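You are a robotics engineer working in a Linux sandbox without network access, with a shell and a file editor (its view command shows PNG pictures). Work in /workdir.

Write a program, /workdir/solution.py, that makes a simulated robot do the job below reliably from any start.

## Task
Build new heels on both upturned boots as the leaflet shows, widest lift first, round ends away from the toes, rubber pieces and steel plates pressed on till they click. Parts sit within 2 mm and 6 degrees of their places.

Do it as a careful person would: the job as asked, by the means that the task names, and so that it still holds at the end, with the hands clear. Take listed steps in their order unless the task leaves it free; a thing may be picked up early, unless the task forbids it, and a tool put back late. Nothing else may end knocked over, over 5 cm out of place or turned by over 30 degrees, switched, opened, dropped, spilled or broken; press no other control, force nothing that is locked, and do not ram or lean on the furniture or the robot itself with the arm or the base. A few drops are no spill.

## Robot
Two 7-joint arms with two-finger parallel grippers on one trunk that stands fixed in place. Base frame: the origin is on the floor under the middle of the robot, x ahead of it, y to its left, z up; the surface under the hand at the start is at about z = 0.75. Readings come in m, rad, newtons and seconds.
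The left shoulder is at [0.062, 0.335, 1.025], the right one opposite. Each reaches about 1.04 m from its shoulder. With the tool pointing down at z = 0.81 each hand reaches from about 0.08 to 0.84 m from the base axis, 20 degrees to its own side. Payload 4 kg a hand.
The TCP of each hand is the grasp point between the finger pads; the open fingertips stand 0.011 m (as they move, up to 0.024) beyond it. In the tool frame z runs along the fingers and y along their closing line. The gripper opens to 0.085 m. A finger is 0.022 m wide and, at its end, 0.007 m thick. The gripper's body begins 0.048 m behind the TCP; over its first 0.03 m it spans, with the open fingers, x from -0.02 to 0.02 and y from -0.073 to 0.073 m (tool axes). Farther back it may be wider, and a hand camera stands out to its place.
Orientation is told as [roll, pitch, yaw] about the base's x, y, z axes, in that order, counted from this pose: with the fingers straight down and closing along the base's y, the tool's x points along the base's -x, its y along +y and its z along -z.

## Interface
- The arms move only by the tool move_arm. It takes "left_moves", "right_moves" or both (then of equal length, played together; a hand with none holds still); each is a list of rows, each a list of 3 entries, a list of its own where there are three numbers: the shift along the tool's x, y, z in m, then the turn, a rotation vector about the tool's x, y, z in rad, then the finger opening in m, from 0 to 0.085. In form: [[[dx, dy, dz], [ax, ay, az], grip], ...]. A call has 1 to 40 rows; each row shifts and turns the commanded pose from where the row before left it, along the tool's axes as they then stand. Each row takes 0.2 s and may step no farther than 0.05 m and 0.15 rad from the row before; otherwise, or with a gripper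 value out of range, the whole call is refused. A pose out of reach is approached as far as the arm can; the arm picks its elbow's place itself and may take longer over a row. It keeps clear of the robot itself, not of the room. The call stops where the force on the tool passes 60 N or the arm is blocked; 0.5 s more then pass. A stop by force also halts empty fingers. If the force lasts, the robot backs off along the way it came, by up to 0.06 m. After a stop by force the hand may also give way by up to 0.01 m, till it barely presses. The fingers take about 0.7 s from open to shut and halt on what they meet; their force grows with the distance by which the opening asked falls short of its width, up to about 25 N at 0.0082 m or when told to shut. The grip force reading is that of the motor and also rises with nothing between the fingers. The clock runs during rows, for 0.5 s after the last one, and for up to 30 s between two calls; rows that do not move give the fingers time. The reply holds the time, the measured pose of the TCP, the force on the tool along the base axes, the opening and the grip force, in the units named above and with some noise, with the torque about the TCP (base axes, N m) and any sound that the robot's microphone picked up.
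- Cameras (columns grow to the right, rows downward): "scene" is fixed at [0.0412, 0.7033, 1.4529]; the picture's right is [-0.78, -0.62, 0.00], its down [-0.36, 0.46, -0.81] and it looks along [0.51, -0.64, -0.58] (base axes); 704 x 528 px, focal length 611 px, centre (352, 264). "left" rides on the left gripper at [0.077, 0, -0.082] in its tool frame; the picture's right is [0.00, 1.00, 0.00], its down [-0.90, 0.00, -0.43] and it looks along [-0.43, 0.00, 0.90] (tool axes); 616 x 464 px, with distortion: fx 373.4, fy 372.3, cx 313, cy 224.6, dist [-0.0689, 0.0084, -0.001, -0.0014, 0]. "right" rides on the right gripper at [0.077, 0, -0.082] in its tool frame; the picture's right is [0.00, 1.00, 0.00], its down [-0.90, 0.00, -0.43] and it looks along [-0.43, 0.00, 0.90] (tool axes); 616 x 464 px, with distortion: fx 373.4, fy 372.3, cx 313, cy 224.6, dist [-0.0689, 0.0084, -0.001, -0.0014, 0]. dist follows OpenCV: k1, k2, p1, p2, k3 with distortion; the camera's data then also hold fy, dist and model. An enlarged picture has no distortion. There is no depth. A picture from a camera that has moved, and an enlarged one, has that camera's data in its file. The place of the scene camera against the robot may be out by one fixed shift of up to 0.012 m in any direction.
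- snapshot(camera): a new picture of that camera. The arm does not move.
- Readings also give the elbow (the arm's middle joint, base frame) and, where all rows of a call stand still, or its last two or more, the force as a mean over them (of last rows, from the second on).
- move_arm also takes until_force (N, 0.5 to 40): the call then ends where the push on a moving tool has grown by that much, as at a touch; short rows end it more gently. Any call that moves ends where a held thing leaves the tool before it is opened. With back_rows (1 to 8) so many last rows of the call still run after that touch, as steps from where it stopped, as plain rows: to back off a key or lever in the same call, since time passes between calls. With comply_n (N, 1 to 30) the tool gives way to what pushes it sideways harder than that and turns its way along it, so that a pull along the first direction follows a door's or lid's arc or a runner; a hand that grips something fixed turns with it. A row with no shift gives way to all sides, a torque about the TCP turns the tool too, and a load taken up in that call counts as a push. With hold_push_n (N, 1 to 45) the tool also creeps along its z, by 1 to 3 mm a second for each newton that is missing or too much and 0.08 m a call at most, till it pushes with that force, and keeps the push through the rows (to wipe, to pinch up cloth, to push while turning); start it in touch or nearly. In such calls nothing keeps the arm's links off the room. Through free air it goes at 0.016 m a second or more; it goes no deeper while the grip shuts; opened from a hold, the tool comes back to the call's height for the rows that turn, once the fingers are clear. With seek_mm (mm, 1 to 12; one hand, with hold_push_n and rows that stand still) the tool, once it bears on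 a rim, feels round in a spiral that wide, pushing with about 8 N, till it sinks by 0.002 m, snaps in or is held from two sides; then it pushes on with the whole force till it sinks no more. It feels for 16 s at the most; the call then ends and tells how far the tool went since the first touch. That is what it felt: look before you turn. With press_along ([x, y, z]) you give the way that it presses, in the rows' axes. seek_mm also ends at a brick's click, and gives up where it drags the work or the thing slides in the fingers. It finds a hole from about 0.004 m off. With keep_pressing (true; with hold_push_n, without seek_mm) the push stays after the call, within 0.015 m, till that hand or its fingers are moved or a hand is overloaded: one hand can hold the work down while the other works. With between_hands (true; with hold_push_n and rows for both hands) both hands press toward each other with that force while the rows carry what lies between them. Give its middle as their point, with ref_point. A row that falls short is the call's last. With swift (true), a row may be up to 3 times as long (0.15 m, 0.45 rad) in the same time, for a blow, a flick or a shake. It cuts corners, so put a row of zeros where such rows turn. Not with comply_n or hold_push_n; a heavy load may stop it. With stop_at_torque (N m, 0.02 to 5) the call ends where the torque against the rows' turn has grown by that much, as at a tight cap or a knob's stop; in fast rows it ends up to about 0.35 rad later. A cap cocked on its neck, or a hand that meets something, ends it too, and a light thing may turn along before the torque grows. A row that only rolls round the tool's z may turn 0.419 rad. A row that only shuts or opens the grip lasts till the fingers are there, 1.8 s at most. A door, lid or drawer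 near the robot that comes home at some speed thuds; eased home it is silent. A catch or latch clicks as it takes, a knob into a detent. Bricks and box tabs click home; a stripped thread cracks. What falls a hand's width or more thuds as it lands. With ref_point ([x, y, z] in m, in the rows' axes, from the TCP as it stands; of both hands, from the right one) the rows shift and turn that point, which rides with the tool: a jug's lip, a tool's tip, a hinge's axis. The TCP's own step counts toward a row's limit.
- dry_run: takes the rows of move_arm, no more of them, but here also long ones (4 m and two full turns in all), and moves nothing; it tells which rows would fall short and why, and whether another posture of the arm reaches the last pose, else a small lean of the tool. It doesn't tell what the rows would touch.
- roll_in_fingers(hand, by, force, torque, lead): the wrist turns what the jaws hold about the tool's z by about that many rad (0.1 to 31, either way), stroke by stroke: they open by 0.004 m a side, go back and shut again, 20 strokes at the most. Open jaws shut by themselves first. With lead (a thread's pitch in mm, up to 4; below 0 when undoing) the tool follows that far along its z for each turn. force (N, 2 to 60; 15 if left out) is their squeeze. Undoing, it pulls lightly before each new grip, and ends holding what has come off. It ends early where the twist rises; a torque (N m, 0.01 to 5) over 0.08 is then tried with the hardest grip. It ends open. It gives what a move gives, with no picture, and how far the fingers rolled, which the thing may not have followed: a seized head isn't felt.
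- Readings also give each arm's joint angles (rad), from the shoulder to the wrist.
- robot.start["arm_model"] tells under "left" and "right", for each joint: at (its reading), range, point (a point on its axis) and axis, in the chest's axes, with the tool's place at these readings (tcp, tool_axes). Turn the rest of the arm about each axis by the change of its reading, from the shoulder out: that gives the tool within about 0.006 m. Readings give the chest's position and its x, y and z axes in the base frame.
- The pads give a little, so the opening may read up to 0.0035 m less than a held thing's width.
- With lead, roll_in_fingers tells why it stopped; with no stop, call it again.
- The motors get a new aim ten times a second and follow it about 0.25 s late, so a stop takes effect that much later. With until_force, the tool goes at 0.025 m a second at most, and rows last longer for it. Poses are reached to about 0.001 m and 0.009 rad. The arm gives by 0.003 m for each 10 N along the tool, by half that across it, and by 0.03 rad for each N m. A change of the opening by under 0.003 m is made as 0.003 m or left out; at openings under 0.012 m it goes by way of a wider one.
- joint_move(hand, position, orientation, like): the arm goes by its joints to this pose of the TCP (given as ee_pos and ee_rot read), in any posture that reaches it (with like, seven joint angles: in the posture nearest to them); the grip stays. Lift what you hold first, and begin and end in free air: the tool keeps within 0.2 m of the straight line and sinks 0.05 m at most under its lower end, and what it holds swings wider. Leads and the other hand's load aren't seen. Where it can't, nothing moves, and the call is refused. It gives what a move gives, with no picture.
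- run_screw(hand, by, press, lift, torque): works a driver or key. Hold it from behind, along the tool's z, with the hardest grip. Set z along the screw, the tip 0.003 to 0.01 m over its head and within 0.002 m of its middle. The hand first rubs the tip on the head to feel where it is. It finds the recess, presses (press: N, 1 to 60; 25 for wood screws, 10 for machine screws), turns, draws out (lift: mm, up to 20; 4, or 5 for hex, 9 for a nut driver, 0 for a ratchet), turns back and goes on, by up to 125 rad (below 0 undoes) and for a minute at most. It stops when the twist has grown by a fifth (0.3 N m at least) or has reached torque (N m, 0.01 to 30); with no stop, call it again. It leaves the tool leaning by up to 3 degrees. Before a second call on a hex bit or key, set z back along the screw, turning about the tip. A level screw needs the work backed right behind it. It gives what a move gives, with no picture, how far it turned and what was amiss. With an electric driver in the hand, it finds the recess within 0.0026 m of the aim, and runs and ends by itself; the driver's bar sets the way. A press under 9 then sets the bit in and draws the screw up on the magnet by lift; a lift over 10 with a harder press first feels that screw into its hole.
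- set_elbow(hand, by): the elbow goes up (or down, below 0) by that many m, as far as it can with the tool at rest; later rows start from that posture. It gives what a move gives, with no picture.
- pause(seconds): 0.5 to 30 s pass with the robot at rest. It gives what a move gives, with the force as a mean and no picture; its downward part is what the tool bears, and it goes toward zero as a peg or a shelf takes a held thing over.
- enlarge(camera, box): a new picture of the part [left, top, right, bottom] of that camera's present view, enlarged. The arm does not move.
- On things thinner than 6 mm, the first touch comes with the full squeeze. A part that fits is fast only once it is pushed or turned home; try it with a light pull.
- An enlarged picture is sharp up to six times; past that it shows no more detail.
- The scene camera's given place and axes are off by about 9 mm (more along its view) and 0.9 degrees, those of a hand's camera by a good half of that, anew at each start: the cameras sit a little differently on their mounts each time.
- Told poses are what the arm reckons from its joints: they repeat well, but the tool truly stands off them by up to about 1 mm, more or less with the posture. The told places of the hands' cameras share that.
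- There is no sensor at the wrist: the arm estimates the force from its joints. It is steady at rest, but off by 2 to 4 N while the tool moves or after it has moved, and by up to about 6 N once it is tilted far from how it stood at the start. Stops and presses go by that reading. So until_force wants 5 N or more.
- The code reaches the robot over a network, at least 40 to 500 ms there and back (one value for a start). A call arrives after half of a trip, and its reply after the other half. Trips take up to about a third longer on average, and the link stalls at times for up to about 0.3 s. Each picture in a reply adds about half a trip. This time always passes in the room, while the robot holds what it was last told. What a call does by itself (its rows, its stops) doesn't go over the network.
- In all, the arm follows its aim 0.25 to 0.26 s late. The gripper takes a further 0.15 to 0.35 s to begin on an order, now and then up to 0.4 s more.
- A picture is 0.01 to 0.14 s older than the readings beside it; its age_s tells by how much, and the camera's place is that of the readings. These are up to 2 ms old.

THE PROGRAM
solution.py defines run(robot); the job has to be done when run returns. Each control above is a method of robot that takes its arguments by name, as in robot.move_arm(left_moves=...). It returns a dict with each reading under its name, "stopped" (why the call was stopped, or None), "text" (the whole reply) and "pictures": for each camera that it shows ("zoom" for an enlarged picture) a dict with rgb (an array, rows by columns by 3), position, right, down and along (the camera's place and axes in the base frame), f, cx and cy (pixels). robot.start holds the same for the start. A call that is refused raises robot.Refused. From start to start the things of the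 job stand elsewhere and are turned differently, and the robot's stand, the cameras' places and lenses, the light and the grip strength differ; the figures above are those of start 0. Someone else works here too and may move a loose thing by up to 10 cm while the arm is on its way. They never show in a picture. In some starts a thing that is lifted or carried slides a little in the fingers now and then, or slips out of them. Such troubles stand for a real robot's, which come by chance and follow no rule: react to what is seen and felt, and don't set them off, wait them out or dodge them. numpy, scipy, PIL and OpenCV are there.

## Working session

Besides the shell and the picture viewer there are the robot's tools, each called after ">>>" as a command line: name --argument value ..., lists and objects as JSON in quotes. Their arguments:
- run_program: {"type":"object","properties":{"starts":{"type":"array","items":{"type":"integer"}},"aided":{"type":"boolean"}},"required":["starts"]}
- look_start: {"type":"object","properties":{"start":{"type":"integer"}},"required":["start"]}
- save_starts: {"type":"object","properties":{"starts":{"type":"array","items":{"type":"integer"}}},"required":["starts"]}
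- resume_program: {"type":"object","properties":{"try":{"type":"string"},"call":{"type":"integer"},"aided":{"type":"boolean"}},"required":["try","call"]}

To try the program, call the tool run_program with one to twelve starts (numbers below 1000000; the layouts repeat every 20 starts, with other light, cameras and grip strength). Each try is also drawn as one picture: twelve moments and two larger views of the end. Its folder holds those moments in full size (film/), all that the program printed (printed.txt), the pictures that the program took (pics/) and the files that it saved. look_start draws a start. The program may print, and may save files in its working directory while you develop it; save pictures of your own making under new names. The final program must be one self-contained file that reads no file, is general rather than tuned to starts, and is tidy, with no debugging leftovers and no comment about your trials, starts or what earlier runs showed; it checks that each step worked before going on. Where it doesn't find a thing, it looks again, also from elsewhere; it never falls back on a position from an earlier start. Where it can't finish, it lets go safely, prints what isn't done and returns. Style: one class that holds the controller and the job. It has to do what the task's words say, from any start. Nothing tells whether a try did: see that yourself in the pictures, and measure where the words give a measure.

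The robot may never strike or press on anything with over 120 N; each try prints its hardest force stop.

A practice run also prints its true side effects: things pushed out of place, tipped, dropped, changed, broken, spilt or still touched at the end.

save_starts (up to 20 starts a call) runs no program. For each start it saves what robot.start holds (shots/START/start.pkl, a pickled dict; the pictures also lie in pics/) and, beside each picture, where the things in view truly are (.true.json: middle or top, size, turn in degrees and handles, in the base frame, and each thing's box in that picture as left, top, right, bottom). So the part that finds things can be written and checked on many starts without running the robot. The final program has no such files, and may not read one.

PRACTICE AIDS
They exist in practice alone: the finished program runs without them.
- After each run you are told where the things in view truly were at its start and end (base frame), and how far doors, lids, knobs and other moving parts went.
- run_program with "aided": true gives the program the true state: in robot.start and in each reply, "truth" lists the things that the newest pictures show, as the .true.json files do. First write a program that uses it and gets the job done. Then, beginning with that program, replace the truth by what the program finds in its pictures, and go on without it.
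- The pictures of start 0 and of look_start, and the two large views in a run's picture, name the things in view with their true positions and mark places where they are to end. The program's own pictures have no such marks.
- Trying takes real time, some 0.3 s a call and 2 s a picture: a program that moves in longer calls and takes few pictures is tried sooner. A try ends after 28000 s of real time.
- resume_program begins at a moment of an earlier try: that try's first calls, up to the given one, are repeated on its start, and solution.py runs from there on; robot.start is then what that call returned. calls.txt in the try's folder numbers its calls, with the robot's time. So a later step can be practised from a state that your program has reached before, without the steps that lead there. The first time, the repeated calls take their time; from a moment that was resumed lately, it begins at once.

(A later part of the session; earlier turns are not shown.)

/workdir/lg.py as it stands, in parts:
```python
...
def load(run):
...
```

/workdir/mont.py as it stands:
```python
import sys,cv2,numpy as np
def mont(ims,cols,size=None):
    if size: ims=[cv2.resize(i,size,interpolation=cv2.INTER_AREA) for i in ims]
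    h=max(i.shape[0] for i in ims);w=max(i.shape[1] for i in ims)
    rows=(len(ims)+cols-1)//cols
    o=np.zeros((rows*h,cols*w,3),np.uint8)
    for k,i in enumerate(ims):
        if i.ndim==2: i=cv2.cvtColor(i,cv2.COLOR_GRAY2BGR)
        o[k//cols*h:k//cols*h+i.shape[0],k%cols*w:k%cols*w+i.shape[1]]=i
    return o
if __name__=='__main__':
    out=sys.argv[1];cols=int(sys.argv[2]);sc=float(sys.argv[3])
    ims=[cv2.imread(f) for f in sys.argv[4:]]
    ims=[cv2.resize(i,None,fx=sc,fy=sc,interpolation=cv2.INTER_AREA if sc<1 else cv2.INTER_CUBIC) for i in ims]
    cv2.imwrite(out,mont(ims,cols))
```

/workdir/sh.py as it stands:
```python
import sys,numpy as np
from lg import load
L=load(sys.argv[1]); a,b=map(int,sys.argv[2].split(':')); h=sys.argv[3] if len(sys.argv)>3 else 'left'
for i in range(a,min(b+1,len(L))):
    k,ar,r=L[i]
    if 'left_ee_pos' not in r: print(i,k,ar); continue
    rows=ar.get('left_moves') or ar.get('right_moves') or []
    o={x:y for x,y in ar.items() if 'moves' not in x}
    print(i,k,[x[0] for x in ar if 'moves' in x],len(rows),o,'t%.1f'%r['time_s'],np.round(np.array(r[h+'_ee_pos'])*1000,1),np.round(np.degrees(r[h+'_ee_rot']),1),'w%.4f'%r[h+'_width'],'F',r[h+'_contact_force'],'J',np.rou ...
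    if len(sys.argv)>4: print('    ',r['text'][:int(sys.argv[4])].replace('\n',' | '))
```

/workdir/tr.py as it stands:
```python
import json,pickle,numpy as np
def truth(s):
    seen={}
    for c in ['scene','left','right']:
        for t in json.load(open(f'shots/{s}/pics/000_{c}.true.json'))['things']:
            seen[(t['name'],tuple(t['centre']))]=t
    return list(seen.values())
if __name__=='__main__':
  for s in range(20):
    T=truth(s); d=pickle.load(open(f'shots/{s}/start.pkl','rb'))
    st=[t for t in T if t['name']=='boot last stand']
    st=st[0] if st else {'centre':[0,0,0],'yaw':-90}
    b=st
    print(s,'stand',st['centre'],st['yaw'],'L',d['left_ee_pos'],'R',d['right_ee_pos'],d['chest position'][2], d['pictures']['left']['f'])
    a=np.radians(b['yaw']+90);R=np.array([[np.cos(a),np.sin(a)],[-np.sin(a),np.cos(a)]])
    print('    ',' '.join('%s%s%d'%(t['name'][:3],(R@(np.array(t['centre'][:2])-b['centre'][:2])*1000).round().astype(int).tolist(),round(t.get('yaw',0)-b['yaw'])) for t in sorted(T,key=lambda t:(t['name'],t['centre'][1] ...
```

View /workdir/v/a.jpg

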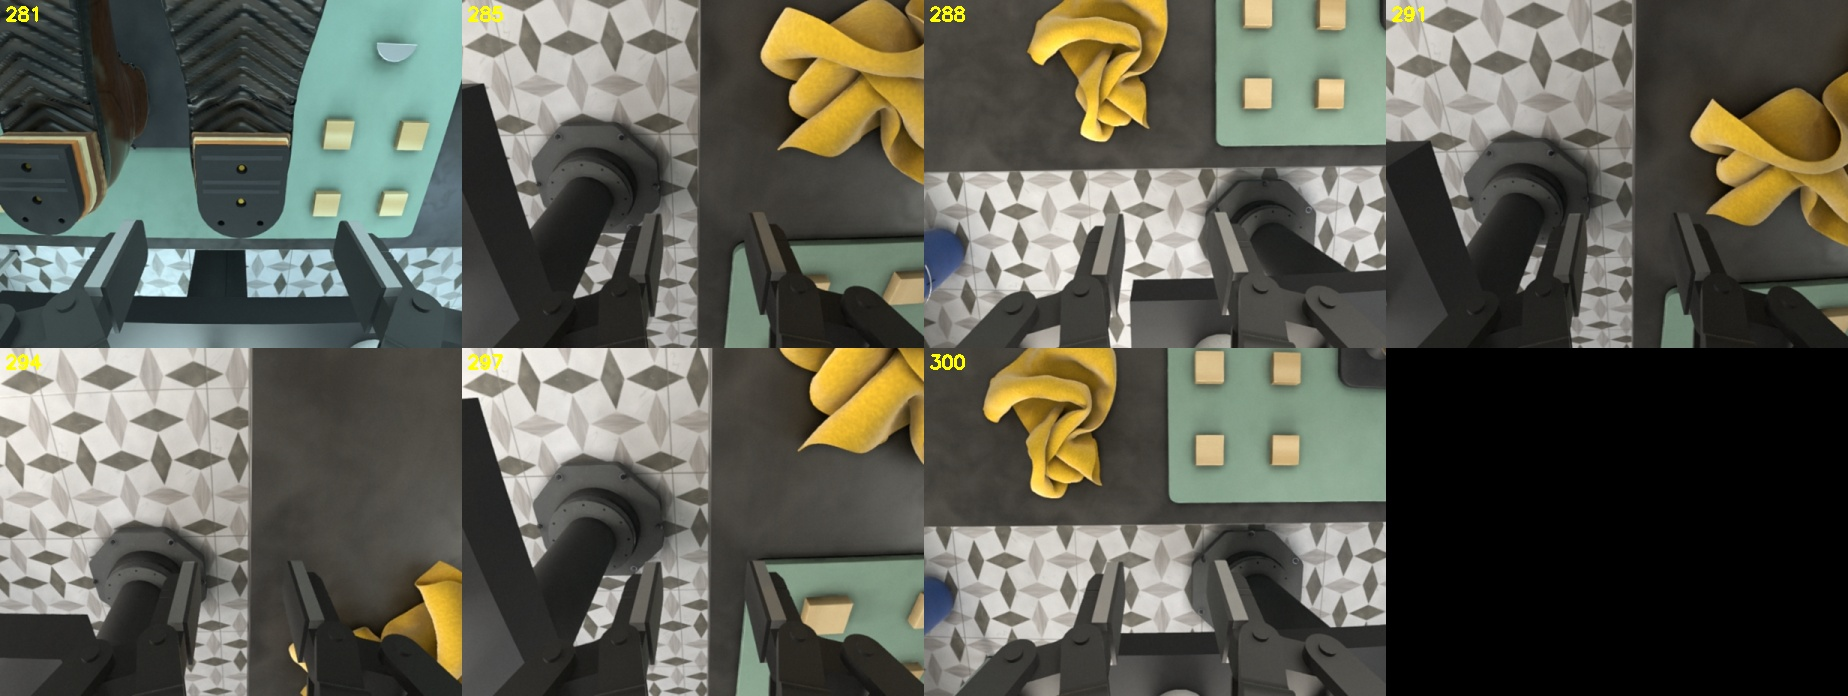

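```bash
cd /workdir && for s in 1 2 3 4 6 7 8 9; do echo == $s; awk '/measured left steel plate/{p=1} p' runs/013_start$s/notes.txt | grep -E "below|aimed|lowered|sought|result|pressed|TROUBLE" | head -24 | cut -c1-170; done
```

```text
== 1
#275 below left rubber piece q0.76 s1.00 c0.99 <565.5 77.6 949.7 | -0.0 -0.0 0.2> <-1.5 0.6 26.7 | -0.0 -0.0 -0.1>
#281 aimed <-0.3 0.1 10.1 | -0.0 0.1 -0.3>
#282 lowered <0.2 0.3 1.5 | 0.1 0.0 0.0> [-1.50 0.80 2.90] False
#287 result left <0.0 -0.9 0.7 | 0.0 0.0 0.1>
#292 pressed <-0.2 -0.2 0.1 | -0.1 -0.5 -0.1> [0.80 0.30 3.80] 0.0000 True
#296 result left <-0.4 0.0 0.7 | 0.0 0.0 0.1>
#311 below right rubber piece q0.81 s1.00 c1.00 <565.7 -48.4 949.5 | -0.0 -0.0 -0.5> <-0.7 -0.0 26.3 | -0.0 -0.0 0.3>
#314 aimed <0.0 0.3 9.7 | 0.1 0.1 0.3>
#315 lowered <-0.5 -0.3 4.3 | 0.1 0.1 -0.2> [-0.10 -0.90 0.90] False
#316 sought <0.7 1.6 1.3 | -0.1 -0.2 -0.3> None False
#321 result right <0.4 0.6 0.7 | 0.0 0.0 -0.3>
#326 pressed <0.1 -0.3 0.2 | 0.2 0.0 0.0> [-0.20 -0.60 -0.10] 0.0000 True
#330 result right <0.1 -0.1 0.7 | 0.0 0.0 -0.4>
== 2
#308 below left rubber piece q0.79 s1.00 c0.98 <467.9 177.5 949.4 | 0.0 -0.0 0.5> <0.9 1.8 26.1 | 0.0 -0.0 1.0>
#311 aimed <-0.0 0.1 10.5 | -0.0 0.2 0.3>
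#312 lowered <-1.1 -0.4 1.5 | 0.0 -0.1 0.2> [-2.10 -2.20 1.60] False
#317 result left <-0.7 0.2 0.7 | 0.0 0.0 0.2>
#322 pressed <0.1 -0.5 0.3 | 0.1 -0.1 -0.2> [-1.10 -1.30 0.80] 0.0000 True
#326 result left <-0.8 0.9 0.7 | 0.0 0.0 -0.1>
#342 below right rubber piece q0.85 s1.00 c0.95 <467.8 52.2 949.3 | 0.0 -0.0 0.6> <0.0 -1.3 25.7 | 0.0 -0.0 0.4>
#345 aimed <0.0 0.2 9.8 | 0.2 -0.1 -0.0>
#346 lowered <0.3 0.3 4.6 | 0.1 -0.1 -0.0> [-0.10 0.60 2.20] False
#347 sought <-0.8 1.0 2.1 | 0.2 -0.7 -0.0> stopped in row 3 (right hand): it sank and bears again, or is held from two sides; the commanded pose is now the measured one F
#352 result right <-0.6 0.6 0.7 | 0.0 0.0 0.4>
#357 pressed <1.3 0.0 -0.3 | 0.2 0.0 0.0> [1.50 0.60 2.20] 0.0000 True
#361 result right <-0.7 -0.1 0.7 | 0.0 0.0 0.4>
== 3
#270 below left rubber piece q0.88 s1.00 c0.99 <565.8 27.9 949.8 | 0.0 -0.0 0.1> <-1.4 0.8 26.8 | 0.0 -0.0 -0.1>
#278 aimed <0.4 -0.2 10.2 | -0.0 0.0 -0.1>
#279 lowered <0.0 -0.6 1.5 | -0.1 -0.2 -0.3> [-1.70 1.00 -1.20] False
#284 result left <0.1 -0.7 0.7 | 0.0 0.0 -0.3>
#289 pressed <-0.4 0.2 0.0 | 0.1 0.0 0.3> [0.30 0.40 -1.50] 0.0000 True
#293 result left <0.0 -0.1 0.7 | 0.0 0.0 -0.2>
#308 below right rubber piece q0.80 s1.00 c0.99 <566.1 -97.9 948.7 | 0.0 -0.0 -0.0> <-0.6 -0.7 26.1 | 0.0 -0.0 0.1>
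#311 aimed <-0.1 0.1 10.3 | -0.0 -0.2 0.4>
#312 lowered <-0.3 1.0 1.0 | 0.4 -0.1 0.0> [-1.60 0.30 1.20] False
#317 result right <-0.7 -0.0 0.7 | 0.0 0.0 -0.2>
#322 pressed <-1.0 -0.4 0.2 | 0.1 0.0 0.1> [-0.40 -0.80 1.10] 0.0000 True
#326 result right <-0.6 -0.4 0.7 | 0.0 0.0 -0.3>
== 4
#303 below left rubber piece q0.87 s1.00 c0.83 <465.6 127.5 950.5 | 0.0 -0.0 0.6> <-1.0 0.4 26.4 | 0.0 -0.0 0.4>
#306 aimed <-0.3 -0.2 10.2 | 0.2 0.2 -0.3>
#307 lowered <-0.4 0.1 0.8 | -0.1 -0.1 0.2> [-1.40 -0.40 1.40] False
#312 result left <-0.2 0.4 0.7 | 0.0 0.0 0.2>
#317 pressed <0.1 0.3 0.2 | -0.0 -0.2 -0.0> [-2.10 -0.70 0.50] 0.0000 True
#321 result left <-0.2 0.6 0.7 | 0.0 0.0 0.3>
#337 below right rubber piece q0.75 s1.00 c0.98 <467.3 2.4 948.9 | 0.0 -0.0 0.7> <0.5 -1.7 26.3 | 0.0 -0.0 0.4>
#340 TROUBLE the right steel plate lies badly in the fingers
#360 TROUBLE the right steel plate lies badly in the fingers
#381 below right rubber piece q0.71 s1.00 c1.00 <467.0 2.6 948.8 | 0.0 -0.0 0.6> <-0.3 0.2 26.2 | 0.0 -0.0 -0.1>
#385 aimed <-0.2 -0.5 10.1 | -0.1 0.2 -0.1>
#386 lowered <-0.5 -0.4 3.2 | 0.1 -0.3 -0.2> [-2.70 -1.70 -0.80] False
#391 result right <-0.3 0.7 0.7 | 0.0 0.0 0.3>
#396 pressed <0.3 -0.5 0.0 | 0.4 -0.1 -0.1> [-1.30 -0.10 -0.50] 0.0000 True
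#400 result right <-0.3 0.1 0.7 | 0.0 0.0 0.6>
== 6
#281 below left rubber piece q0.75 s1.00 c1.00 <565.0 78.2 950.9 | 0.0 -0.0 0.6> <-1.9 -0.5 26.5 | 0.0 -0.0 -0.1>
#284 aimed <-0.0 0.2 9.6 | -0.0 -0.2 0.2>
#285 lowered <-0.2 -1.0 0.9 | -0.0 -0.2 0.2> [0.80 -0.90 1.80] False
#290 result left <-0.1 0.1 0.7 | 0.0 0.0 0.1>
#295 pressed <-1.4 0.0 0.2 | -0.4 -0.2 0.2> [-1.10 -0.20 2.50] 0.0000 True
#299 result left <-0.1 0.3 0.7 | 0.0 0.0 0.1>
#315 below right rubber piece q0.65 s1.00 c0.99 <566.8 -47.7 950.1 | -0.0 -0.0 0.2> <-0.3 -1.2 26.6 | -0.0 -0.0 0.1>
#318 aimed <0.2 0.1 10.3 | -0.1 -0.1 0.0>
#319 lowered <0.5 0.4 4.3 | 0.1 -0.1 0.1> [-1.20 0.00 -0.10] False
#320 sought <0.1 1.1 2.1 | -0.1 -0.7 0.1> stopped in row 3 (right hand): it sank and bears again, or is held from two sides; the commanded pose is now the measured one Fa
#325 result right <-0.1 1.4 0.7 | 0.0 0.0 -0.2>
#330 pressed <0.3 -0.4 0.1 | 0.4 -0.1 -0.1> [-1.80 -1.40 3.10] 0.0000 True
#334 result right <-0.3 -0.2 0.7 | 0.0 0.0 0.0>
== 7
#306 below left rubber piece q0.90 s1.00 c0.97 <417.3 76.9 949.6 | 0.0 -0.0 0.1> <1.0 1.5 26.7 | 0.0 -0.0 0.7>
#309 aimed <-0.3 0.3 9.5 | -0.1 -0.0 0.1>
#310 lowered <-0.5 -0.4 1.5 | -0.1 0.1 0.0> [-2.10 -0.90 2.30] False
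#315 result left <-0.5 -0.2 0.7 | 0.0 0.0 -0.6>
#320 pressed <0.3 -0.4 0.2 | -0.3 -0.2 -0.1> [-1.10 -1.10 1.00] 0.0000 True
#324 result left <-0.9 -0.0 0.7 | 0.0 0.0 -0.6>
#339 below right rubber piece q0.87 s1.00 c0.99 <416.8 -47.9 949.3 | 0.0 -0.0 0.2> <-0.4 -1.0 26.0 | 0.0 -0.0 0.2>
#344 aimed <-0.4 0.0 10.1 | -0.1 -0.1 -0.1>
#345 lowered <-0.6 -0.4 1.0 | -0.1 -0.1 -0.1> [1.00 -0.40 1.20] False
#350 result right <-0.5 0.1 0.7 | 0.0 0.0 -0.4>
#355 pressed <-0.5 -0.4 0.0 | 0.3 -0.1 -0.2> [1.30 0.20 2.60] 0.0000 True
#359 result right <-0.4 -0.4 0.7 | 0.0 0.0 -0.3>
== 8
#292 below left rubber piece q0.75 s1.00 c0.98 <564.9 78.6 950.6 | 0.0 -0.0 0.6> <-1.9 -0.2 26.8 | 0.0 -0.0 0.1>
#298 aimed <0.1 0.3 9.8 | -0.2 -0.3 -0.2>
#299 lowered <0.3 0.5 2.3 | -0.1 -0.1 0.3> [4.10 -0.90 1.10] False
#304 result left <2.4 6.3 2.0 | -1.2 23.3 -0.4>
#307 result left <2.0 3.1 -5.3 | -0.6 33.1 -0.3>
#307 TROUBLE the left steel plate does not sit on the heel
#317 TROUBLE the fingers did not close well on the left steel plate
#338 TROUBLE the left hand did not reach its aim
#342 TROUBLE the left hand did not reach its aim
#370 TROUBLE the left steel plate is no longer between the fingers
#388 TROUBLE the left steel plate is no longer between the fingers
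#397 TROUBLE the left steel plate is no longer between the fingers
#424 TROUBLE the left hand did not reach its aim
== 9
#284 below left rubber piece q0.83 s1.00 c1.00 <518.0 177.2 949.3 | 0.0 0.0 -0.5> <1.3 2.2 26.0 | 0.0 0.0 0.0>
#292 aimed <0.0 -0.2 10.2 | 0.0 -0.1 -0.1>
#293 lowered <-0.4 -0.9 0.5 | -0.1 0.4 0.2> [-2.70 -0.90 2.30] False
#298 result left <-0.9 0.2 0.7 | 0.0 0.0 -0.3>
#303 pressed <-0.4 0.3 0.0 | -0.1 0.0 -0.0> [0.30 -0.90 2.90] 0.0000 True
#307 result left <-0.9 0.4 0.7 | 0.0 0.0 -0.4>
#323 below right rubber piece q0.77 s1.00 c0.99 <515.6 52.0 950.3 | 0.0 -0.0 -0.0> <-1.3 -0.4 26.2 | 0.0 -0.0 0.2>
#328 aimed <0.1 -0.5 10.0 | 0.0 0.1 0.0>
#329 lowered <0.1 0.6 1.5 | 0.4 -0.6 -0.1> [4.30 0.00 0.10] False
#334 result right <-0.1 0.1 0.7 | 0.0 0.0 -0.1>
#339 pressed <-0.3 0.1 -0.3 | -0.1 -0.1 0.1> [3.70 -0.50 0.50] 0.0000 True
#343 result right <-0.2 0.0 0.7 | 0.0 0.0 -0.4>
```

```bash
cd /workdir && python3 lg.py 13.8 289:325 0.75; grep -E "result left|below left" runs/013_start8/notes.txt | cut -c1-170; python3 sh.py 13.8 293:303 left
```

```text
#57 below left heel seat q1.00 s1.00 c1.00 <566.8 78.9 923.8 | 0.0 -0.0 0.5> <2.1 0.7 1.8 | 0.0 -0.0 0.2>
#66 result left <0.3 -0.5 0.4 | -0.0 -0.0 0.7>
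#107 below left wide lift q0.82 s1.00 c0.98 <566.9 78.9 929.9 | 0.0 -0.0 0.3> <0.1 0.0 6.1 | 0.0 -0.0 -0.3>
#119 result left <-0.0 -0.3 0.5 | -0.0 0.0 -0.9>
#161 below left medium lift q0.93 s1.00 c0.92 <567.3 78.9 936.0 | 0.0 0.1 -0.3> <0.5 0.1 12.2 | 0.0 0.1 -0.8>
#173 result left <0.0 -0.3 -0.1 | 0.0 0.0 -1.1>
#216 below left narrow lift q0.75 s1.00 c0.95 <567.2 79.1 942.2 | 0.0 -0.0 -0.2> <0.4 0.2 18.3 | 0.0 -0.0 -0.7>
#231 result left <-0.4 -0.7 1.7 | 0.0 0.0 0.3>
#240 result left <-0.1 -0.3 0.4 | -0.0 0.0 -0.1>
#292 below left rubber piece q0.75 s1.00 c0.98 <564.9 78.6 950.6 | 0.0 -0.0 0.6> <-1.9 -0.2 26.8 | 0.0 -0.0 0.1>
#304 result left <2.4 6.3 2.0 | -1.2 23.3 -0.4>
#307 result left <2.0 3.1 -5.3 | -0.6 33.1 -0.3>
293 move_arm ['l'] 5 {} t436.2 [551.2  83.3 981.3] [  0.5  -0.2 -91.3] w0.0185 F [3.8, -0.8, -2.0] J [ 0.83  0.68  0.72  1.23 -0.44  1.38 -1.7 ] None None
294 pause [] 0 {'seconds': 0.5} t437.3 [551.2  83.2 981.1] [  0.5  -0.2 -91.3] w0.0185 F [3.4, -0.9, -2.2] J [ 0.83  0.68  0.72  1.23 -0.44  1.38 -1.7 ] None None
295 snapshot {'camera': 'left'}
296 move_arm ['l'] 2 {} t438.6 [551.   81.6 980.8] [  0.2   0.3 -90.8] w0.0185 F [3.8, 0.3, -1.6] J [ 0.84  0.68  0.72  1.22 -0.43  1.39 -1.71] None None
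297 move_arm ['l'] 2 {} t439.7 [551.   81.6 980.8] [  0.2   0.3 -90.3] w0.0185 F [3.1, 0.5, -0.8] J [ 0.84  0.69  0.72  1.22 -0.44  1.39 -1.72] None None
298 move_arm ['l'] 2 {} t440.7 [550.9  82.7 980.9] [  0.5  -0.2 -90.3] w0.0185 F [3.4, -0.1, -0.9] J [ 0.84  0.68  0.72  1.23 -0.44  1.38 -1.72] None None
299 move_arm ['l'] 8 {'until_force': 10} t442.9 [551.1  82.8 973.4] [  0.2  -0.1 -89.8] w0.0185 F [4.1, -0.9, 1.1] J [ 0.85  0.69  0.75  1.24 -0.46  1.38 -1.71] stopped in row 8 (left hand): the force on the tool changed by as much as was asked; the commanded pose now lies on the row's line, as far along as the tool got None
300 move_arm ['l'] 1 {} t444.3 [551.1  82.8 973.4] [  0.2  -0.1 -89.8] w0.0329 F [3.9, -0.7, 0.2] J [ 0.85  0.69  0.75  1.24 -0.46  1.38 -1.71] None None
301 move_arm ['l'] 3 {} t445.6 [ 551.    83.2 1023.1] [  0.2  -0.1 -89.8] w0.0329 F [1.6, -4.2, -1.0] J [ 0.83  0.66  0.76  1.12 -0.44  1.51 -1.74] None None
302 move_arm ['l'] 4 {} t447.4 [ 549.7   77.8 1018.7] [ -0.5   0.1 -89.4] w0.0487 F [1.2, -3.6, -0.5] J [ 0.83  0.68  0.75  1.11 -0.44  1.52 -1.75] None None
303 pause [] 0 {'seconds': 0.5} t448.6 [ 549.8   77.8 1018.9] [ -0.5   0.1 -89.4] w0.0487 F [1.3, -3.9, -0.7] J [ 0.83  0.68  0.75  1.11 -0.44  1.52 -1.75] None None
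```

View /workdir/v/a.jpg

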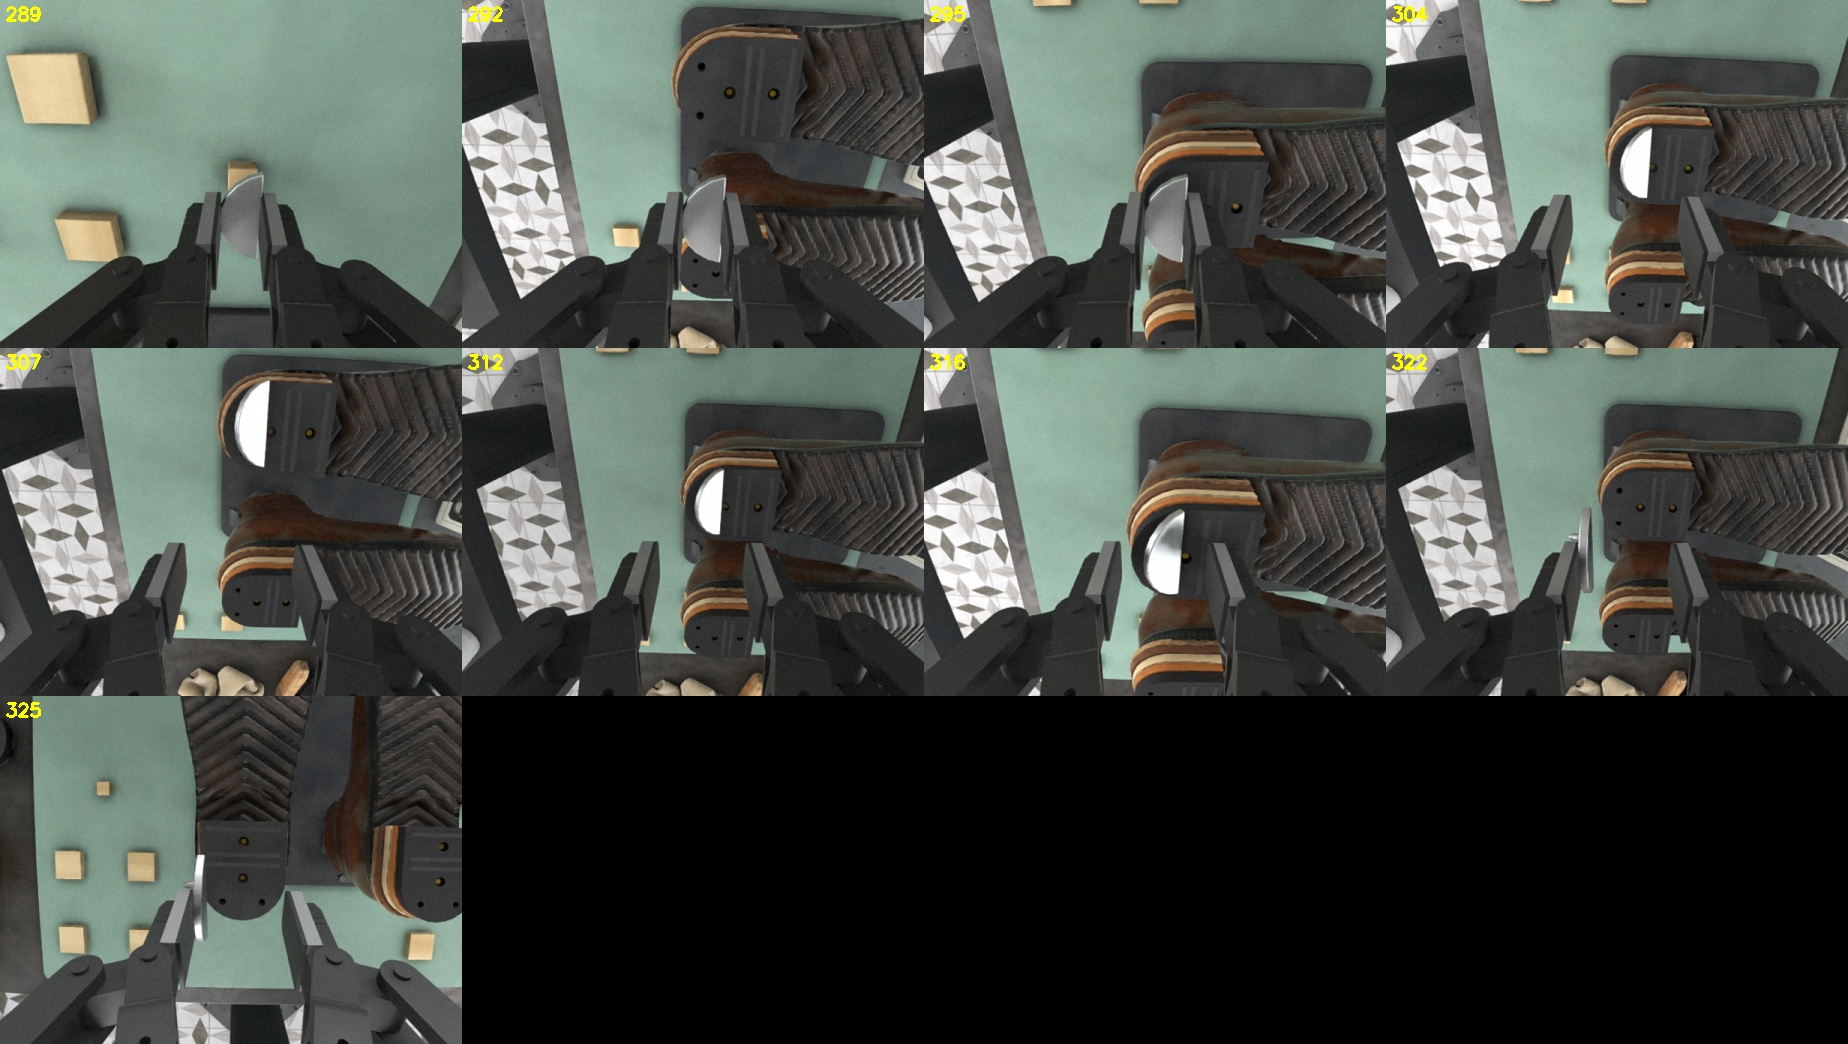

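```bash
cd /workdir && python3 - <<'E'
from lg import load
import numpy as np
L=load('13.10')
for i,(k,a,r) in enumerate(L[:80]):
    if k=='move_arm' and 'right_moves' in a: print(i,len(a['right_moves']),np.round(np.array(r['right_ee_pos'])*1000),np.round(np.degrees(r['right_ee_rot'])),np.round(r['right_joint angles'],2),np.round(r['right_elbow'],2))
for s in range(1,11):
    L=load('13.%d'%s)
    for h in ('left','right'):
        J=np.array([r[h+'_joint angles'] for k,a,r in L[45:300] if 'left_ee_pos' in r]); E=np.array([r[h+'_elbow'] for k,a,r in L[45:300] if 'left_ee_pos' in r])
        print(s,h,np.round(J.min(0),1),np.round(J.max(0),1),np.round(E.min(0),2),np.round(E.max(0),2))
E
```

```text
4 9 [ 450. -200. 1150.] [ 0. -0.  0.] [ 0.39  0.23  0.09  1.26 -0.02  1.65  2.84] [ 0.15 -0.3   1.43]
8 7 [ 396. -190. 1040.] [-0.  0.  0.] [ 0.42  0.15  0.03  1.71 -0.    1.28  2.76] [ 0.12 -0.31  1.44]
25 7 [ 420. -120.  987.] [-0. 23.  0.] [ 0.44  0.57  0.04  1.34 -0.18  1.6   2.78] [ 0.27 -0.24  1.38]
28 11 [315. -39. 990.] [  0. -11. -45.] [1.34 0.28 0.43 1.76 0.09 1.16 1.4 ] [ 0.09 -0.22  1.43]
31 10 [ 395. -103.  988.] [ -0.  12. -90.] [ 0.95  0.24  0.61  1.84 -0.38  1.06  1.39] [ 0.13 -0.25  1.43]
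34 15 [ 509. -118.  989.] [   0.  -11. -180.] [ 0.83  0.73  0.9   1.2  -0.55  1.65 -0.  ] [ 0.26 -0.12  1.33]
37 7 [ 381. -118.  988.] [   0.   20. -180.] [ 1.94  0.18  1.36  2.06  0.03  0.76 -0.63] [ 0.04 -0.25  1.44]
40 7 [ 400. -188. 1040.] [  -0.    1. -180.] [ 2.49 -0.34  1.82  1.74  0.34  1.32 -0.74] [ 0.18 -0.4   1.42]
68 11 [357. -70. 844.] [  0.  -0. 174.] [ 3.06 -0.83  1.94  2.    0.93  1.02 -1.69] [ 0.36 -0.34  1.32]
71 1 [357. -73. 813.] [ -0.  -0. 174.] [ 3.06 -0.93  1.93  2.03  1.07  1.03 -1.8 ] [ 0.4  -0.34  1.28]
72 4 [358. -73. 784.] [ -0.  -0. 174.] [ 3.06 -1.06  1.89  2.05  1.22  1.08 -1.91] [ 0.42 -0.35  1.24]
75 1 [358. -73. 784.] [ -0.  -0. 174.] [ 3.06 -1.06  1.89  2.05  1.22  1.08 -1.91] [ 0.42 -0.35  1.24]
76 3 [358. -73. 814.] [ -0.  -0. 174.] [ 3.03 -1.01  1.83  2.03  1.14  1.13 -1.86] [ 0.41 -0.36  1.25]
79 11 [382. -29. 996.] [  0.   0. 177.] [ 3.06 -0.81  1.61  1.61  0.81  1.51 -1.55] [ 0.36 -0.34  1.32]
1 left [ 0.3  0.3  0.3  1.  -0.6  0.6 -1.8] [ 0.9  1.   0.8  2.  -0.2  1.5  0.3] [0.19 0.12 1.26] [0.38 0.29 1.42]
1 right [ 0.2  0.3  0.1  0.9 -0.3  0.5 -1.6] [ 0.6  0.9  0.4  2.  -0.   1.5  0. ] [ 0.19 -0.31  1.3 ] [ 0.36 -0.18  1.42]
2 left [ 0.5  0.4  1.1  1.6 -1.2  0.7 -0.6] [ 1.4  1.2  1.7  2.4 -0.4  1.5  1.4] [0.13 0.04 1.18] [0.37 0.21 1.41]
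2 right [ 0.9  0.2  0.7  1.  -0.9  0.6 -0.5] [ 1.7  0.8  1.3  2.2 -0.2  1.6  0.3] [ 0.04 -0.24  1.3 ] [ 0.25 -0.04  1.43]
3 left [ 0.5  0.4  0.6  0.9 -0.8  0.6 -1.9] [ 1.   1.1  1.1  2.  -0.3  1.7  0.4] [0.19 0.07 1.22] [0.37 0.24 1.41]
3 right [ 0.2  0.3  0.3  1.1 -0.6  0.5 -1.3] [ 0.7  1.   0.6  2.  -0.1  1.5  0.3] [ 0.19 -0.3   1.26] [ 0.38 -0.16  1.42]
4 left [ 1.9 -0.9  1.3  1.5  0.6  0.8 -2.2] [ 2.9 -0.6  2.4  2.4  1.3  1.5 -0.6] [0.14 0.39 1.28] [0.36 0.58 1.38]
4 right [ 0.4  0.1  0.1  1.2 -0.3  0.4 -2.1] [ 0.9  0.7  0.5  2.3 -0.   1.4 -0.1] [ 0.1  -0.31  1.35] [ 0.29 -0.14  1.44]
5 left [-0.5 -0.3  0.1  1.  -0.3  0.5 -1.1] [0.7 0.8 0.6 2.3 0.2 1.5 0.3] [-0.04  0.19  1.32] [0.35 0.44 1.44]
5 right [ 0.3  0.4  0.2  0.9 -0.3  0.6 -0.5] [ 0.7  0.8  0.4  2.  -0.1  1.5  0.1] [ 0.19 -0.27  1.32] [ 0.34 -0.15  1.42]
6 left [ 0.3  0.3  0.3  1.  -0.6  0.6 -1.8] [ 0.9  1.   0.8  2.  -0.1  1.5  0.3] [0.19 0.12 1.26] [0.38 0.29 1.42]
6 right [ 0.5  0.4  0.6  0.9 -0.7  0.6 -0.3] [ 1.   0.9  0.9  2.  -0.3  1.6  0.5] [ 0.19 -0.25  1.3 ] [ 0.34 -0.1   1.41]
7 left [ 0.2 -0.  -0.1  1.2 -0.2  0.2 -1.6] [0.8 0.7 0.3 2.5 0.  1.4 0.1] [0.05 0.2  1.35] [0.31 0.34 1.45]
7 right [ 0.1 -0.1 -0.2  1.5 -0.1  0.2 -0.8] [ 0.7  0.6  0.2  2.5  0.3  1.4 -0.1] [ 0.01 -0.36  1.37] [ 0.28 -0.22  1.45]
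8 left [ 0.3  0.3  0.3  1.  -0.6  0.6 -1.8] [ 0.9  1.   0.7  2.  -0.1  1.5  0.3] [0.19 0.12 1.26] [0.38 0.29 1.42]
8 right [ 0.2  0.3  0.1  0.9 -0.3  0.5 -0.5] [ 0.7  0.8  0.4  2.  -0.1  1.5  0.1] [ 0.19 -0.3   1.32] [ 0.34 -0.16  1.42]
9 left [ 0.2  0.3  0.5  1.4 -0.7  0.5 -1.6] [ 1.   0.9  1.   2.2 -0.2  1.4  0.8] [0.17 0.14 1.27] [0.38 0.3  1.43]
9 right [ 0.6  0.3  0.4  0.9 -0.5  0.5 -0.6] [ 1.   0.8  0.8  2.1 -0.1  1.6  0. ] [ 0.15 -0.26  1.31] [ 0.3  -0.09  1.43]
10 left [ 0.9  0.4  1.3  1.6 -1.2  0.9  0.4] [ 1.4  0.9  1.7  2.3 -0.4  1.5  1.1] [0.13 0.03 1.29] [0.26 0.19 1.4 ]
10 right [ 2.5 -1.2  1.3  1.6  0.3  1.  -2. ] [ 3.1 -0.3  1.9  2.1  1.3  1.7 -0.7] [ 0.18 -0.49  1.17] [ 0.45 -0.34  1.42]
```

```bash
cd /workdir && grep -n -B7 -A16 TROUBLE runs/013_start2/notes.txt | cut -c1-220;  grep -n -B9 -A12 TROUBLE runs/013_start4/notes.txt | cut -c1-220
```

```text
93-#238 measured left rubber piece q0.87 s1.00 c0.94 <467.2 176.1 949.8 | -0.0 0.1 0.7>
94-#238 result left <0.2 0.5 0.5 | -0.0 0.1 1.2>
95-#239 checkpoint
96-#242 measured right rubber piece q0.96 s1.00 c0.96 <447.0 -165.1 776.7 | -0.0 -0.0 0.3>
97-#246 measured right rubber piece q1.00 s1.00 c0.96 <447.3 -165.0 777.3 | -0.1 -0.0 0.2>
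98-#247 gripped 0.0481 <10.9 0.5 -12.3 | -0.2 -0.0 -179.9>
99-#250 held right rubber piece q0.87 s1.00 c0.94 <446.6 -164.6 808.1 | 1.9 0.1 0.4> <11.3 -0.4 -11.5 | 1.8 0.1 -179.6> 0.0027
100:#251 TROUBLE the right hand was stopped on its way: stopped in row 9 (right hand): the held thing left the tool; the commanded pose is now the measured one
101-#254 checkpoint
102-#257 search right rubber piece q0.87 s1.00 c0.94 <450.3 -80.8 775.0 | -0.8 0.3 1.4>
103-#260 measured right rubber piece q0.97 s1.00 c0.98 <450.1 -80.3 776.5 | -0.0 -0.0 1.2>
104-#265 measured right rubber piece q1.00 s1.00 c0.95 <450.4 -80.0 777.4 | -0.1 -0.0 1.1>
105-#266 gripped 0.0485 <11.1 0.5 -12.6 | -0.1 0.2 179.9>
106-#269 held right rubber piece q0.85 s1.00 c0.97 <449.7 -79.7 806.9 | 1.1 0.1 1.9> <11.5 -0.5 -12.7 | 1.2 0.3 -179.4> 0.0012
107-#272 held right rubber piece q0.84 s1.00 c0.94 <417.9 53.7 985.4 | -0.1 -0.1 0.5> <11.4 -0.4 -12.5 | 1.0 0.1 -179.2> 0.0013
108-#272 below right narrow lift q0.71 s1.00 c0.97 <468.5 54.3 942.7 | 0.0 -0.0 -0.1> <0.7 0.8 19.2 | 0.0 -0.0 -0.3>
109-#275 held right rubber piece q0.86 s1.00 c0.97 <467.8 53.2 961.7 | 0.1 -0.1 -0.1> <11.4 -0.5 -11.8 | 1.0 0.2 -179.3> 0.0013
110-#278 aimed <0.2 -0.1 11.5 | 0.1 -0.2 -0.2>
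111-#279 lowered <-0.1 0.0 1.3 | 0.0 -0.1 0.3> [1.40 0.10 2.20] False
112-#284 measured right rubber piece q0.87 s1.00 c0.97 <467.5 53.3 950.1 | -0.0 -0.0 0.3>
113-#284 result right <-0.3 -0.2 0.5 | -0.0 -0.0 0.2>
114-#289 pressed <-0.3 0.1 0.9 | 0.1 -0.1 -0.0> [1.00 -0.40 1.30] 0.0196 True
115-#293 measured right rubber piece q0.87 s1.00 c0.94 <466.9 53.5 948.8 | -0.0 -0.0 0.4>
116-#293 result right <-0.9 0.0 -0.8 | -0.0 -0.0 0.2>
74-#190 aimed <-0.2 0.3 16.9 | 0.1 0.1 -0.4>
75-#191 lowered <-0.4 -0.1 5.1 | 0.3 -0.2 0.2> [-3.10 -1.00 1.30] False
76-#196 measured right narrow lift q0.69 s1.00 c1.00 <469.3 3.9 944.6 | 0.0 0.0 -0.3>
77-#196 result right <2.6 -0.3 4.0 | 0.0 0.0 -0.6>
78-#201 pressed <0.5 -0.8 -0.2 | 0.1 0.0 -0.1> [-1.50 0.80 2.60] 0.0203 False
79-#205 measured right narrow lift q0.67 s1.00 c0.99 <469.8 3.9 944.7 | 0.0 0.0 -0.2>
80-#205 result right <3.0 -0.3 4.1 | 0.0 0.0 -0.4>
81-#208 measured right None
82-#208 result right False
83:#208 TROUBLE the right narrow lift does not sit on the heel
84-#210 checkpoint
85-#213 measured right narrow lift q0.85 s1.00 c0.99 <467.0 2.5 941.5 | 0.0 -0.0 -1.1>
86-#216 measured right narrow lift q0.81 s1.00 c0.98 <466.7 3.5 941.0 | 0.0 -0.0 -1.1>
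87-#216 result right <-0.1 -0.7 0.4 | 0.0 -0.0 -1.4>
88-#217 checkpoint
89-#220 measured left rubber piece q1.00 s1.00 c0.90 <446.7 345.1 778.2 | 0.0 -0.1 0.3>
90-#224 measured left rubber piece q1.00 s1.00 c0.94 <446.8 345.1 778.6 | 0.0 -0.0 0.2>
91-#225 gripped 0.0476 <11.6 -0.1 -12.6 | -0.2 0.3 179.8>
92-#228 held left rubber piece q0.91 s1.00 c0.96 <445.9 345.6 807.8 | -0.5 -0.0 0.6> <11.9 -0.3 -12.4 | -0.7 0.4 -179.8> 0.0014
93-#231 held left rubber piece q0.89 s1.00 c0.86 <417.7 127.6 987.2 | -0.4 -0.0 0.2> <11.9 -0.3 -12.4 | -0.8 0.2 -179.8> 0.0015
94-#231 below left narrow lift q0.89 s1.00 c0.96 <466.9 127.4 942.2 | -0.0 0.0 0.3> <0.3 0.2 18.1 | -0.0 0.0 0.1>
95-#234 held left rubber piece q0.87 s1.00 c0.88 <466.8 127.1 961.9 | 0.3 0.3 0.3> <12.0 -0.3 -11.7 | -0.7 0.6 -179.7> 0.0013
--
137-#325 measured right steel plate q0.94 s1.00 c0.98 <561.7 -169.0 775.8 | 0.0 -0.0 0.2>
138-#330 measured right steel plate q0.92 s1.00 c0.75 <562.0 -168.3 773.4 | 0.0 -0.0 0.3>
139-#331 gripped 0.0187 <-0.3 -15.1 -18.7 | -0.1 0.2 -90.0>
140-#334 plate free steel plate q0.97 s1.00 c0.78 <562.3 -165.4 799.0 | 1.5 -0.4 -1.1> <0.5 3.6 -3.3 | 1.6 -0.4 -1.4>
141-#334 held right steel plate q0.97 s1.00 c0.78 <562.3 -167.7 802.2 | -0.1 -0.0 -1.1> <0.6 -15.6 -18.7 | -0.1 0.2 -91.4> 0.0021
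142-#337 plate free steel plate q0.93 s1.00 c0.87 <465.9 51.8 991.5 | -1.3 -0.2 1.9> <-0.1 -2.8 2.7 | -1.4 -0.4 1.7>
143-#337 held right steel plate q0.93 s1.00 c0.87 <465.8 53.6 988.7 | 0.1 0.1 1.9> <0.1 -15.4 -18.7 | -0.1 0.2 -89.8> 0.0021
144-#337 below right rubber piece q0.75 s1.00 c0.98 <467.3 2.4 948.9 | 0.0 -0.0 0.7> <0.5 -1.7 26.3 | 0.0 -0.0 0.4>
145-#340 held right steel plate q0.90 s1.00 c0.91 <467.0 -1.5 968.2 | -3.0 -0.6 0.3> <-3.5 -15.3 -13.0 | -3.3 -0.6 -90.0> 0.0081
146:#340 TROUBLE the right steel plate lies badly in the fingers
147-#347 checkpoint
148-#350 measured right steel plate q0.83 s1.00 c0.79 <563.2 -155.0 768.1 | -25.3 2.0 1.0>
149-#356 measured right steel plate q0.85 s1.00 c0.63 <562.9 -156.5 770.9 | -25.7 0.7 1.6>
150-#357 gripped 0.0185 <-0.9 -15.4 -18.6 | -25.7 0.5 -89.2>
151-#360 plate free steel plate q0.93 s1.00 c0.59 <564.4 -155.5 800.9 | -25.1 0.1 0.9> <0.4 1.2 -0.0 | 0.6 -0.0 -0.9>
152-#360 held right steel plate q0.93 s1.00 c0.59 <564.4 -155.5 800.9 | -25.7 0.1 0.9> <-0.1 -15.7 -19.0 | -25.7 0.1 -90.0> 0.0060
153:#360 TROUBLE the right steel plate lies badly in the fingers
154-#367 checkpoint
155-#370 measured right steel plate q0.89 s1.00 c0.97 <561.6 -169.2 775.4 | -0.0 -0.0 0.7>
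156-#374 measured right steel plate q0.92 s1.00 c0.81 <561.6 -168.5 773.4 | 0.0 -0.0 1.0>
157-#375 gripped 0.0185 <-0.3 -14.4 -19.7 | -0.1 0.1 -89.7>
158-#378 plate free steel plate q0.97 s1.00 c0.78 <561.9 -164.6 798.3 | 1.6 0.1 -0.7> <1.2 3.5 -3.7 | 1.6 0.1 -1.6>
159-#378 held right steel plate q0.97 s1.00 c0.78 <562.0 -167.2 802.0 | 0.0 0.0 -0.7> <0.2 -15.7 -19.7 | -0.1 0.1 -91.4> 0.0011
160-#381 plate free steel plate q0.90 s1.00 c0.83 <465.4 50.3 990.0 | -0.4 -0.4 2.3> <-0.1 -2.5 2.3 | -0.8 -0.4 1.7>
161-#381 held right steel plate q0.90 s1.00 c0.83 <465.3 51.8 987.6 | 0.4 0.1 2.4> <-0.3 -15.5 -19.7 | -0.1 0.1 -89.7> 0.0011
162-#381 below right rubber piece q0.71 s1.00 c1.00 <467.0 2.6 948.8 | 0.0 -0.0 0.6> <-0.3 0.2 26.2 | 0.0 -0.0 -0.1>
163-#384 plate free steel plate q0.83 s1.00 c0.80 <467.1 -1.5 967.6 | -1.1 0.0 0.9> <-0.2 -3.9 4.6 | -0.5 0.0 0.1>
164-#384 held right steel plate q0.83 s1.00 c0.80 <467.0 1.6 962.9 | -0.6 0.0 0.9> <-0.9 -15.3 -19.7 | -0.1 0.1 -89.5> 0.0011
165-#385 aimed <-0.2 -0.5 10.1 | -0.1 0.2 -0.1>
```

```bash
cd /workdir && cat t_survey.py; ls shots/0 shots/0/pics; python3 -c "
import json;print(json.dumps(json.load(open('shots/0/pics/000_left.true.json')))[:1500])"; nproc; free -g
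```

```text
import pickle,time,sys
exec(open('solution.py').read())
from tr import truth
class Stop(Exception): pass
for s in range(int(sys.argv[1]),int(sys.argv[2])):
    d=pickle.load(open(f'shots/{s}/start.pkl','rb')); T=truth(s)
    c=Cobbler(SimpleNamespace(start=d)); t0=time.time(); o=[]
    for hand in SIDE:
        view=c.view(hand,d['pictures'][hand]); camera=view.tool@c.mount[hand]
        for piece in [SEAT]+LAYERS:
            drop = camera[2, 3] - c.resting(piece, 0, 0)[2, 3]
            x, y, _ = camera[:3, 3] - camera[:3, 2] * drop / camera[2, 2]
            for f in c.find(view, piece, c.resting(piece, x, y), 0.8 * drop, count=2, height=0.008):
                m=apply(f.pose,piece.middle)
                if piece is SEAT:
                    st=np.array([t for t in T if t['name']=='boot last stand'][0]['centre']); P=[st+[-.095,k*.0615,.07] for k in(1,-1)]
                else: P=[np.array(t['centre']) for t in T if t['name'][:4]==piece.name[:4]]
                e=[np.linalg.norm(m-p) for p in P]; k=np.argmin(e)
                o.append('%s%s:%d/%.0f/%d'%(piece.name[0],'LR'[int(P[k][1]<max(p[1] for p in P))],e[k]*1000,np.degrees(yaw_of(f.pose)),f.quality*100))
        o.append('|')
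    print(s,'%.0fs'%(time.time()-t0),' '.join(o))
shots/0:
pics
start.pkl

shots/0/pics:
000_left.json
000_left.png
000_left.true.json
000_right.json
000_right.png
000_right.true.json
000_scene.json
000_scene.png
000_scene.true.json
{"time_s": 0.0, "things": [{"name": "wide heel lift", "centre": [0.348, 0.2, 0.772], "size": [0.059, 0.064, 0.006], "yaw": -84.0, "tilt": 0, "foot_top_z": [0.769, 0.775], "box": [307, 109, 354, 162]}, {"name": "medium heel lift", "centre": [0.349, 0.295, 0.772], "size": [0.056, 0.062, 0.006], "yaw": -90.0, "tilt": 0, "foot_top_z": [0.769, 0.775], "box": [379, 111, 425, 160]}, {"name": "narrow heel lift", "centre": [0.45, 0.2, 0.772], "size": [0.053, 0.061, 0.006], "yaw": -96.0, "tilt": 0, "foot_top_z": [0.769, 0.775], "box": [308, 186, 348, 229]}, {"name": "wide heel lift", "centre": [0.348, -0.17, 0.772], "size": [0.059, 0.064, 0.006], "yaw": -96.0, "tilt": 0, "foot_top_z": [0.769, 0.775], "box": [30, 112, 80, 163]}, {"name": "medium heel lift", "centre": [0.349, -0.265, 0.772], "size": [0.056, 0.062, 0.006], "yaw": -90.0, "tilt": 0, "foot_top_z": [0.769, 0.775], "box": [-20, 115, 17, 162]}, {"name": "narrow heel lift", "centre": [0.449, -0.17, 0.772], "size": [0.053, 0.061, 0.006], "yaw": -84.0, "tilt": 0, "foot_top_z": [0.769, 0.775], "box": [52, 186, 97, 228]}, {"name": "rubber top piece", "centre": [0.45, 0.295, 0.773], "size": [0.052, 0.06, 0.008], "yaw": -90.0, "tilt": 0, "foot_top_z": [0.769, 0.777], "box": [376, 186, 416, 228]}, {"name": "steel heel plate", "centre": [0.546, 0.247, 0.768], "size": [0.046, 0.019, 0.009], "yaw": -90.0, "tilt": 0, "foot_top_z": [0.764, 0.773], "box": [343, 260, 373, 272]}, {"name": "rubber top piece", "centre": [0.45, -0.265, 0.773], "s
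2
               total        used        free      shared  buff/cache   available
Mem:               3           0           3           0           0           3
Swap:              0           0           0
```

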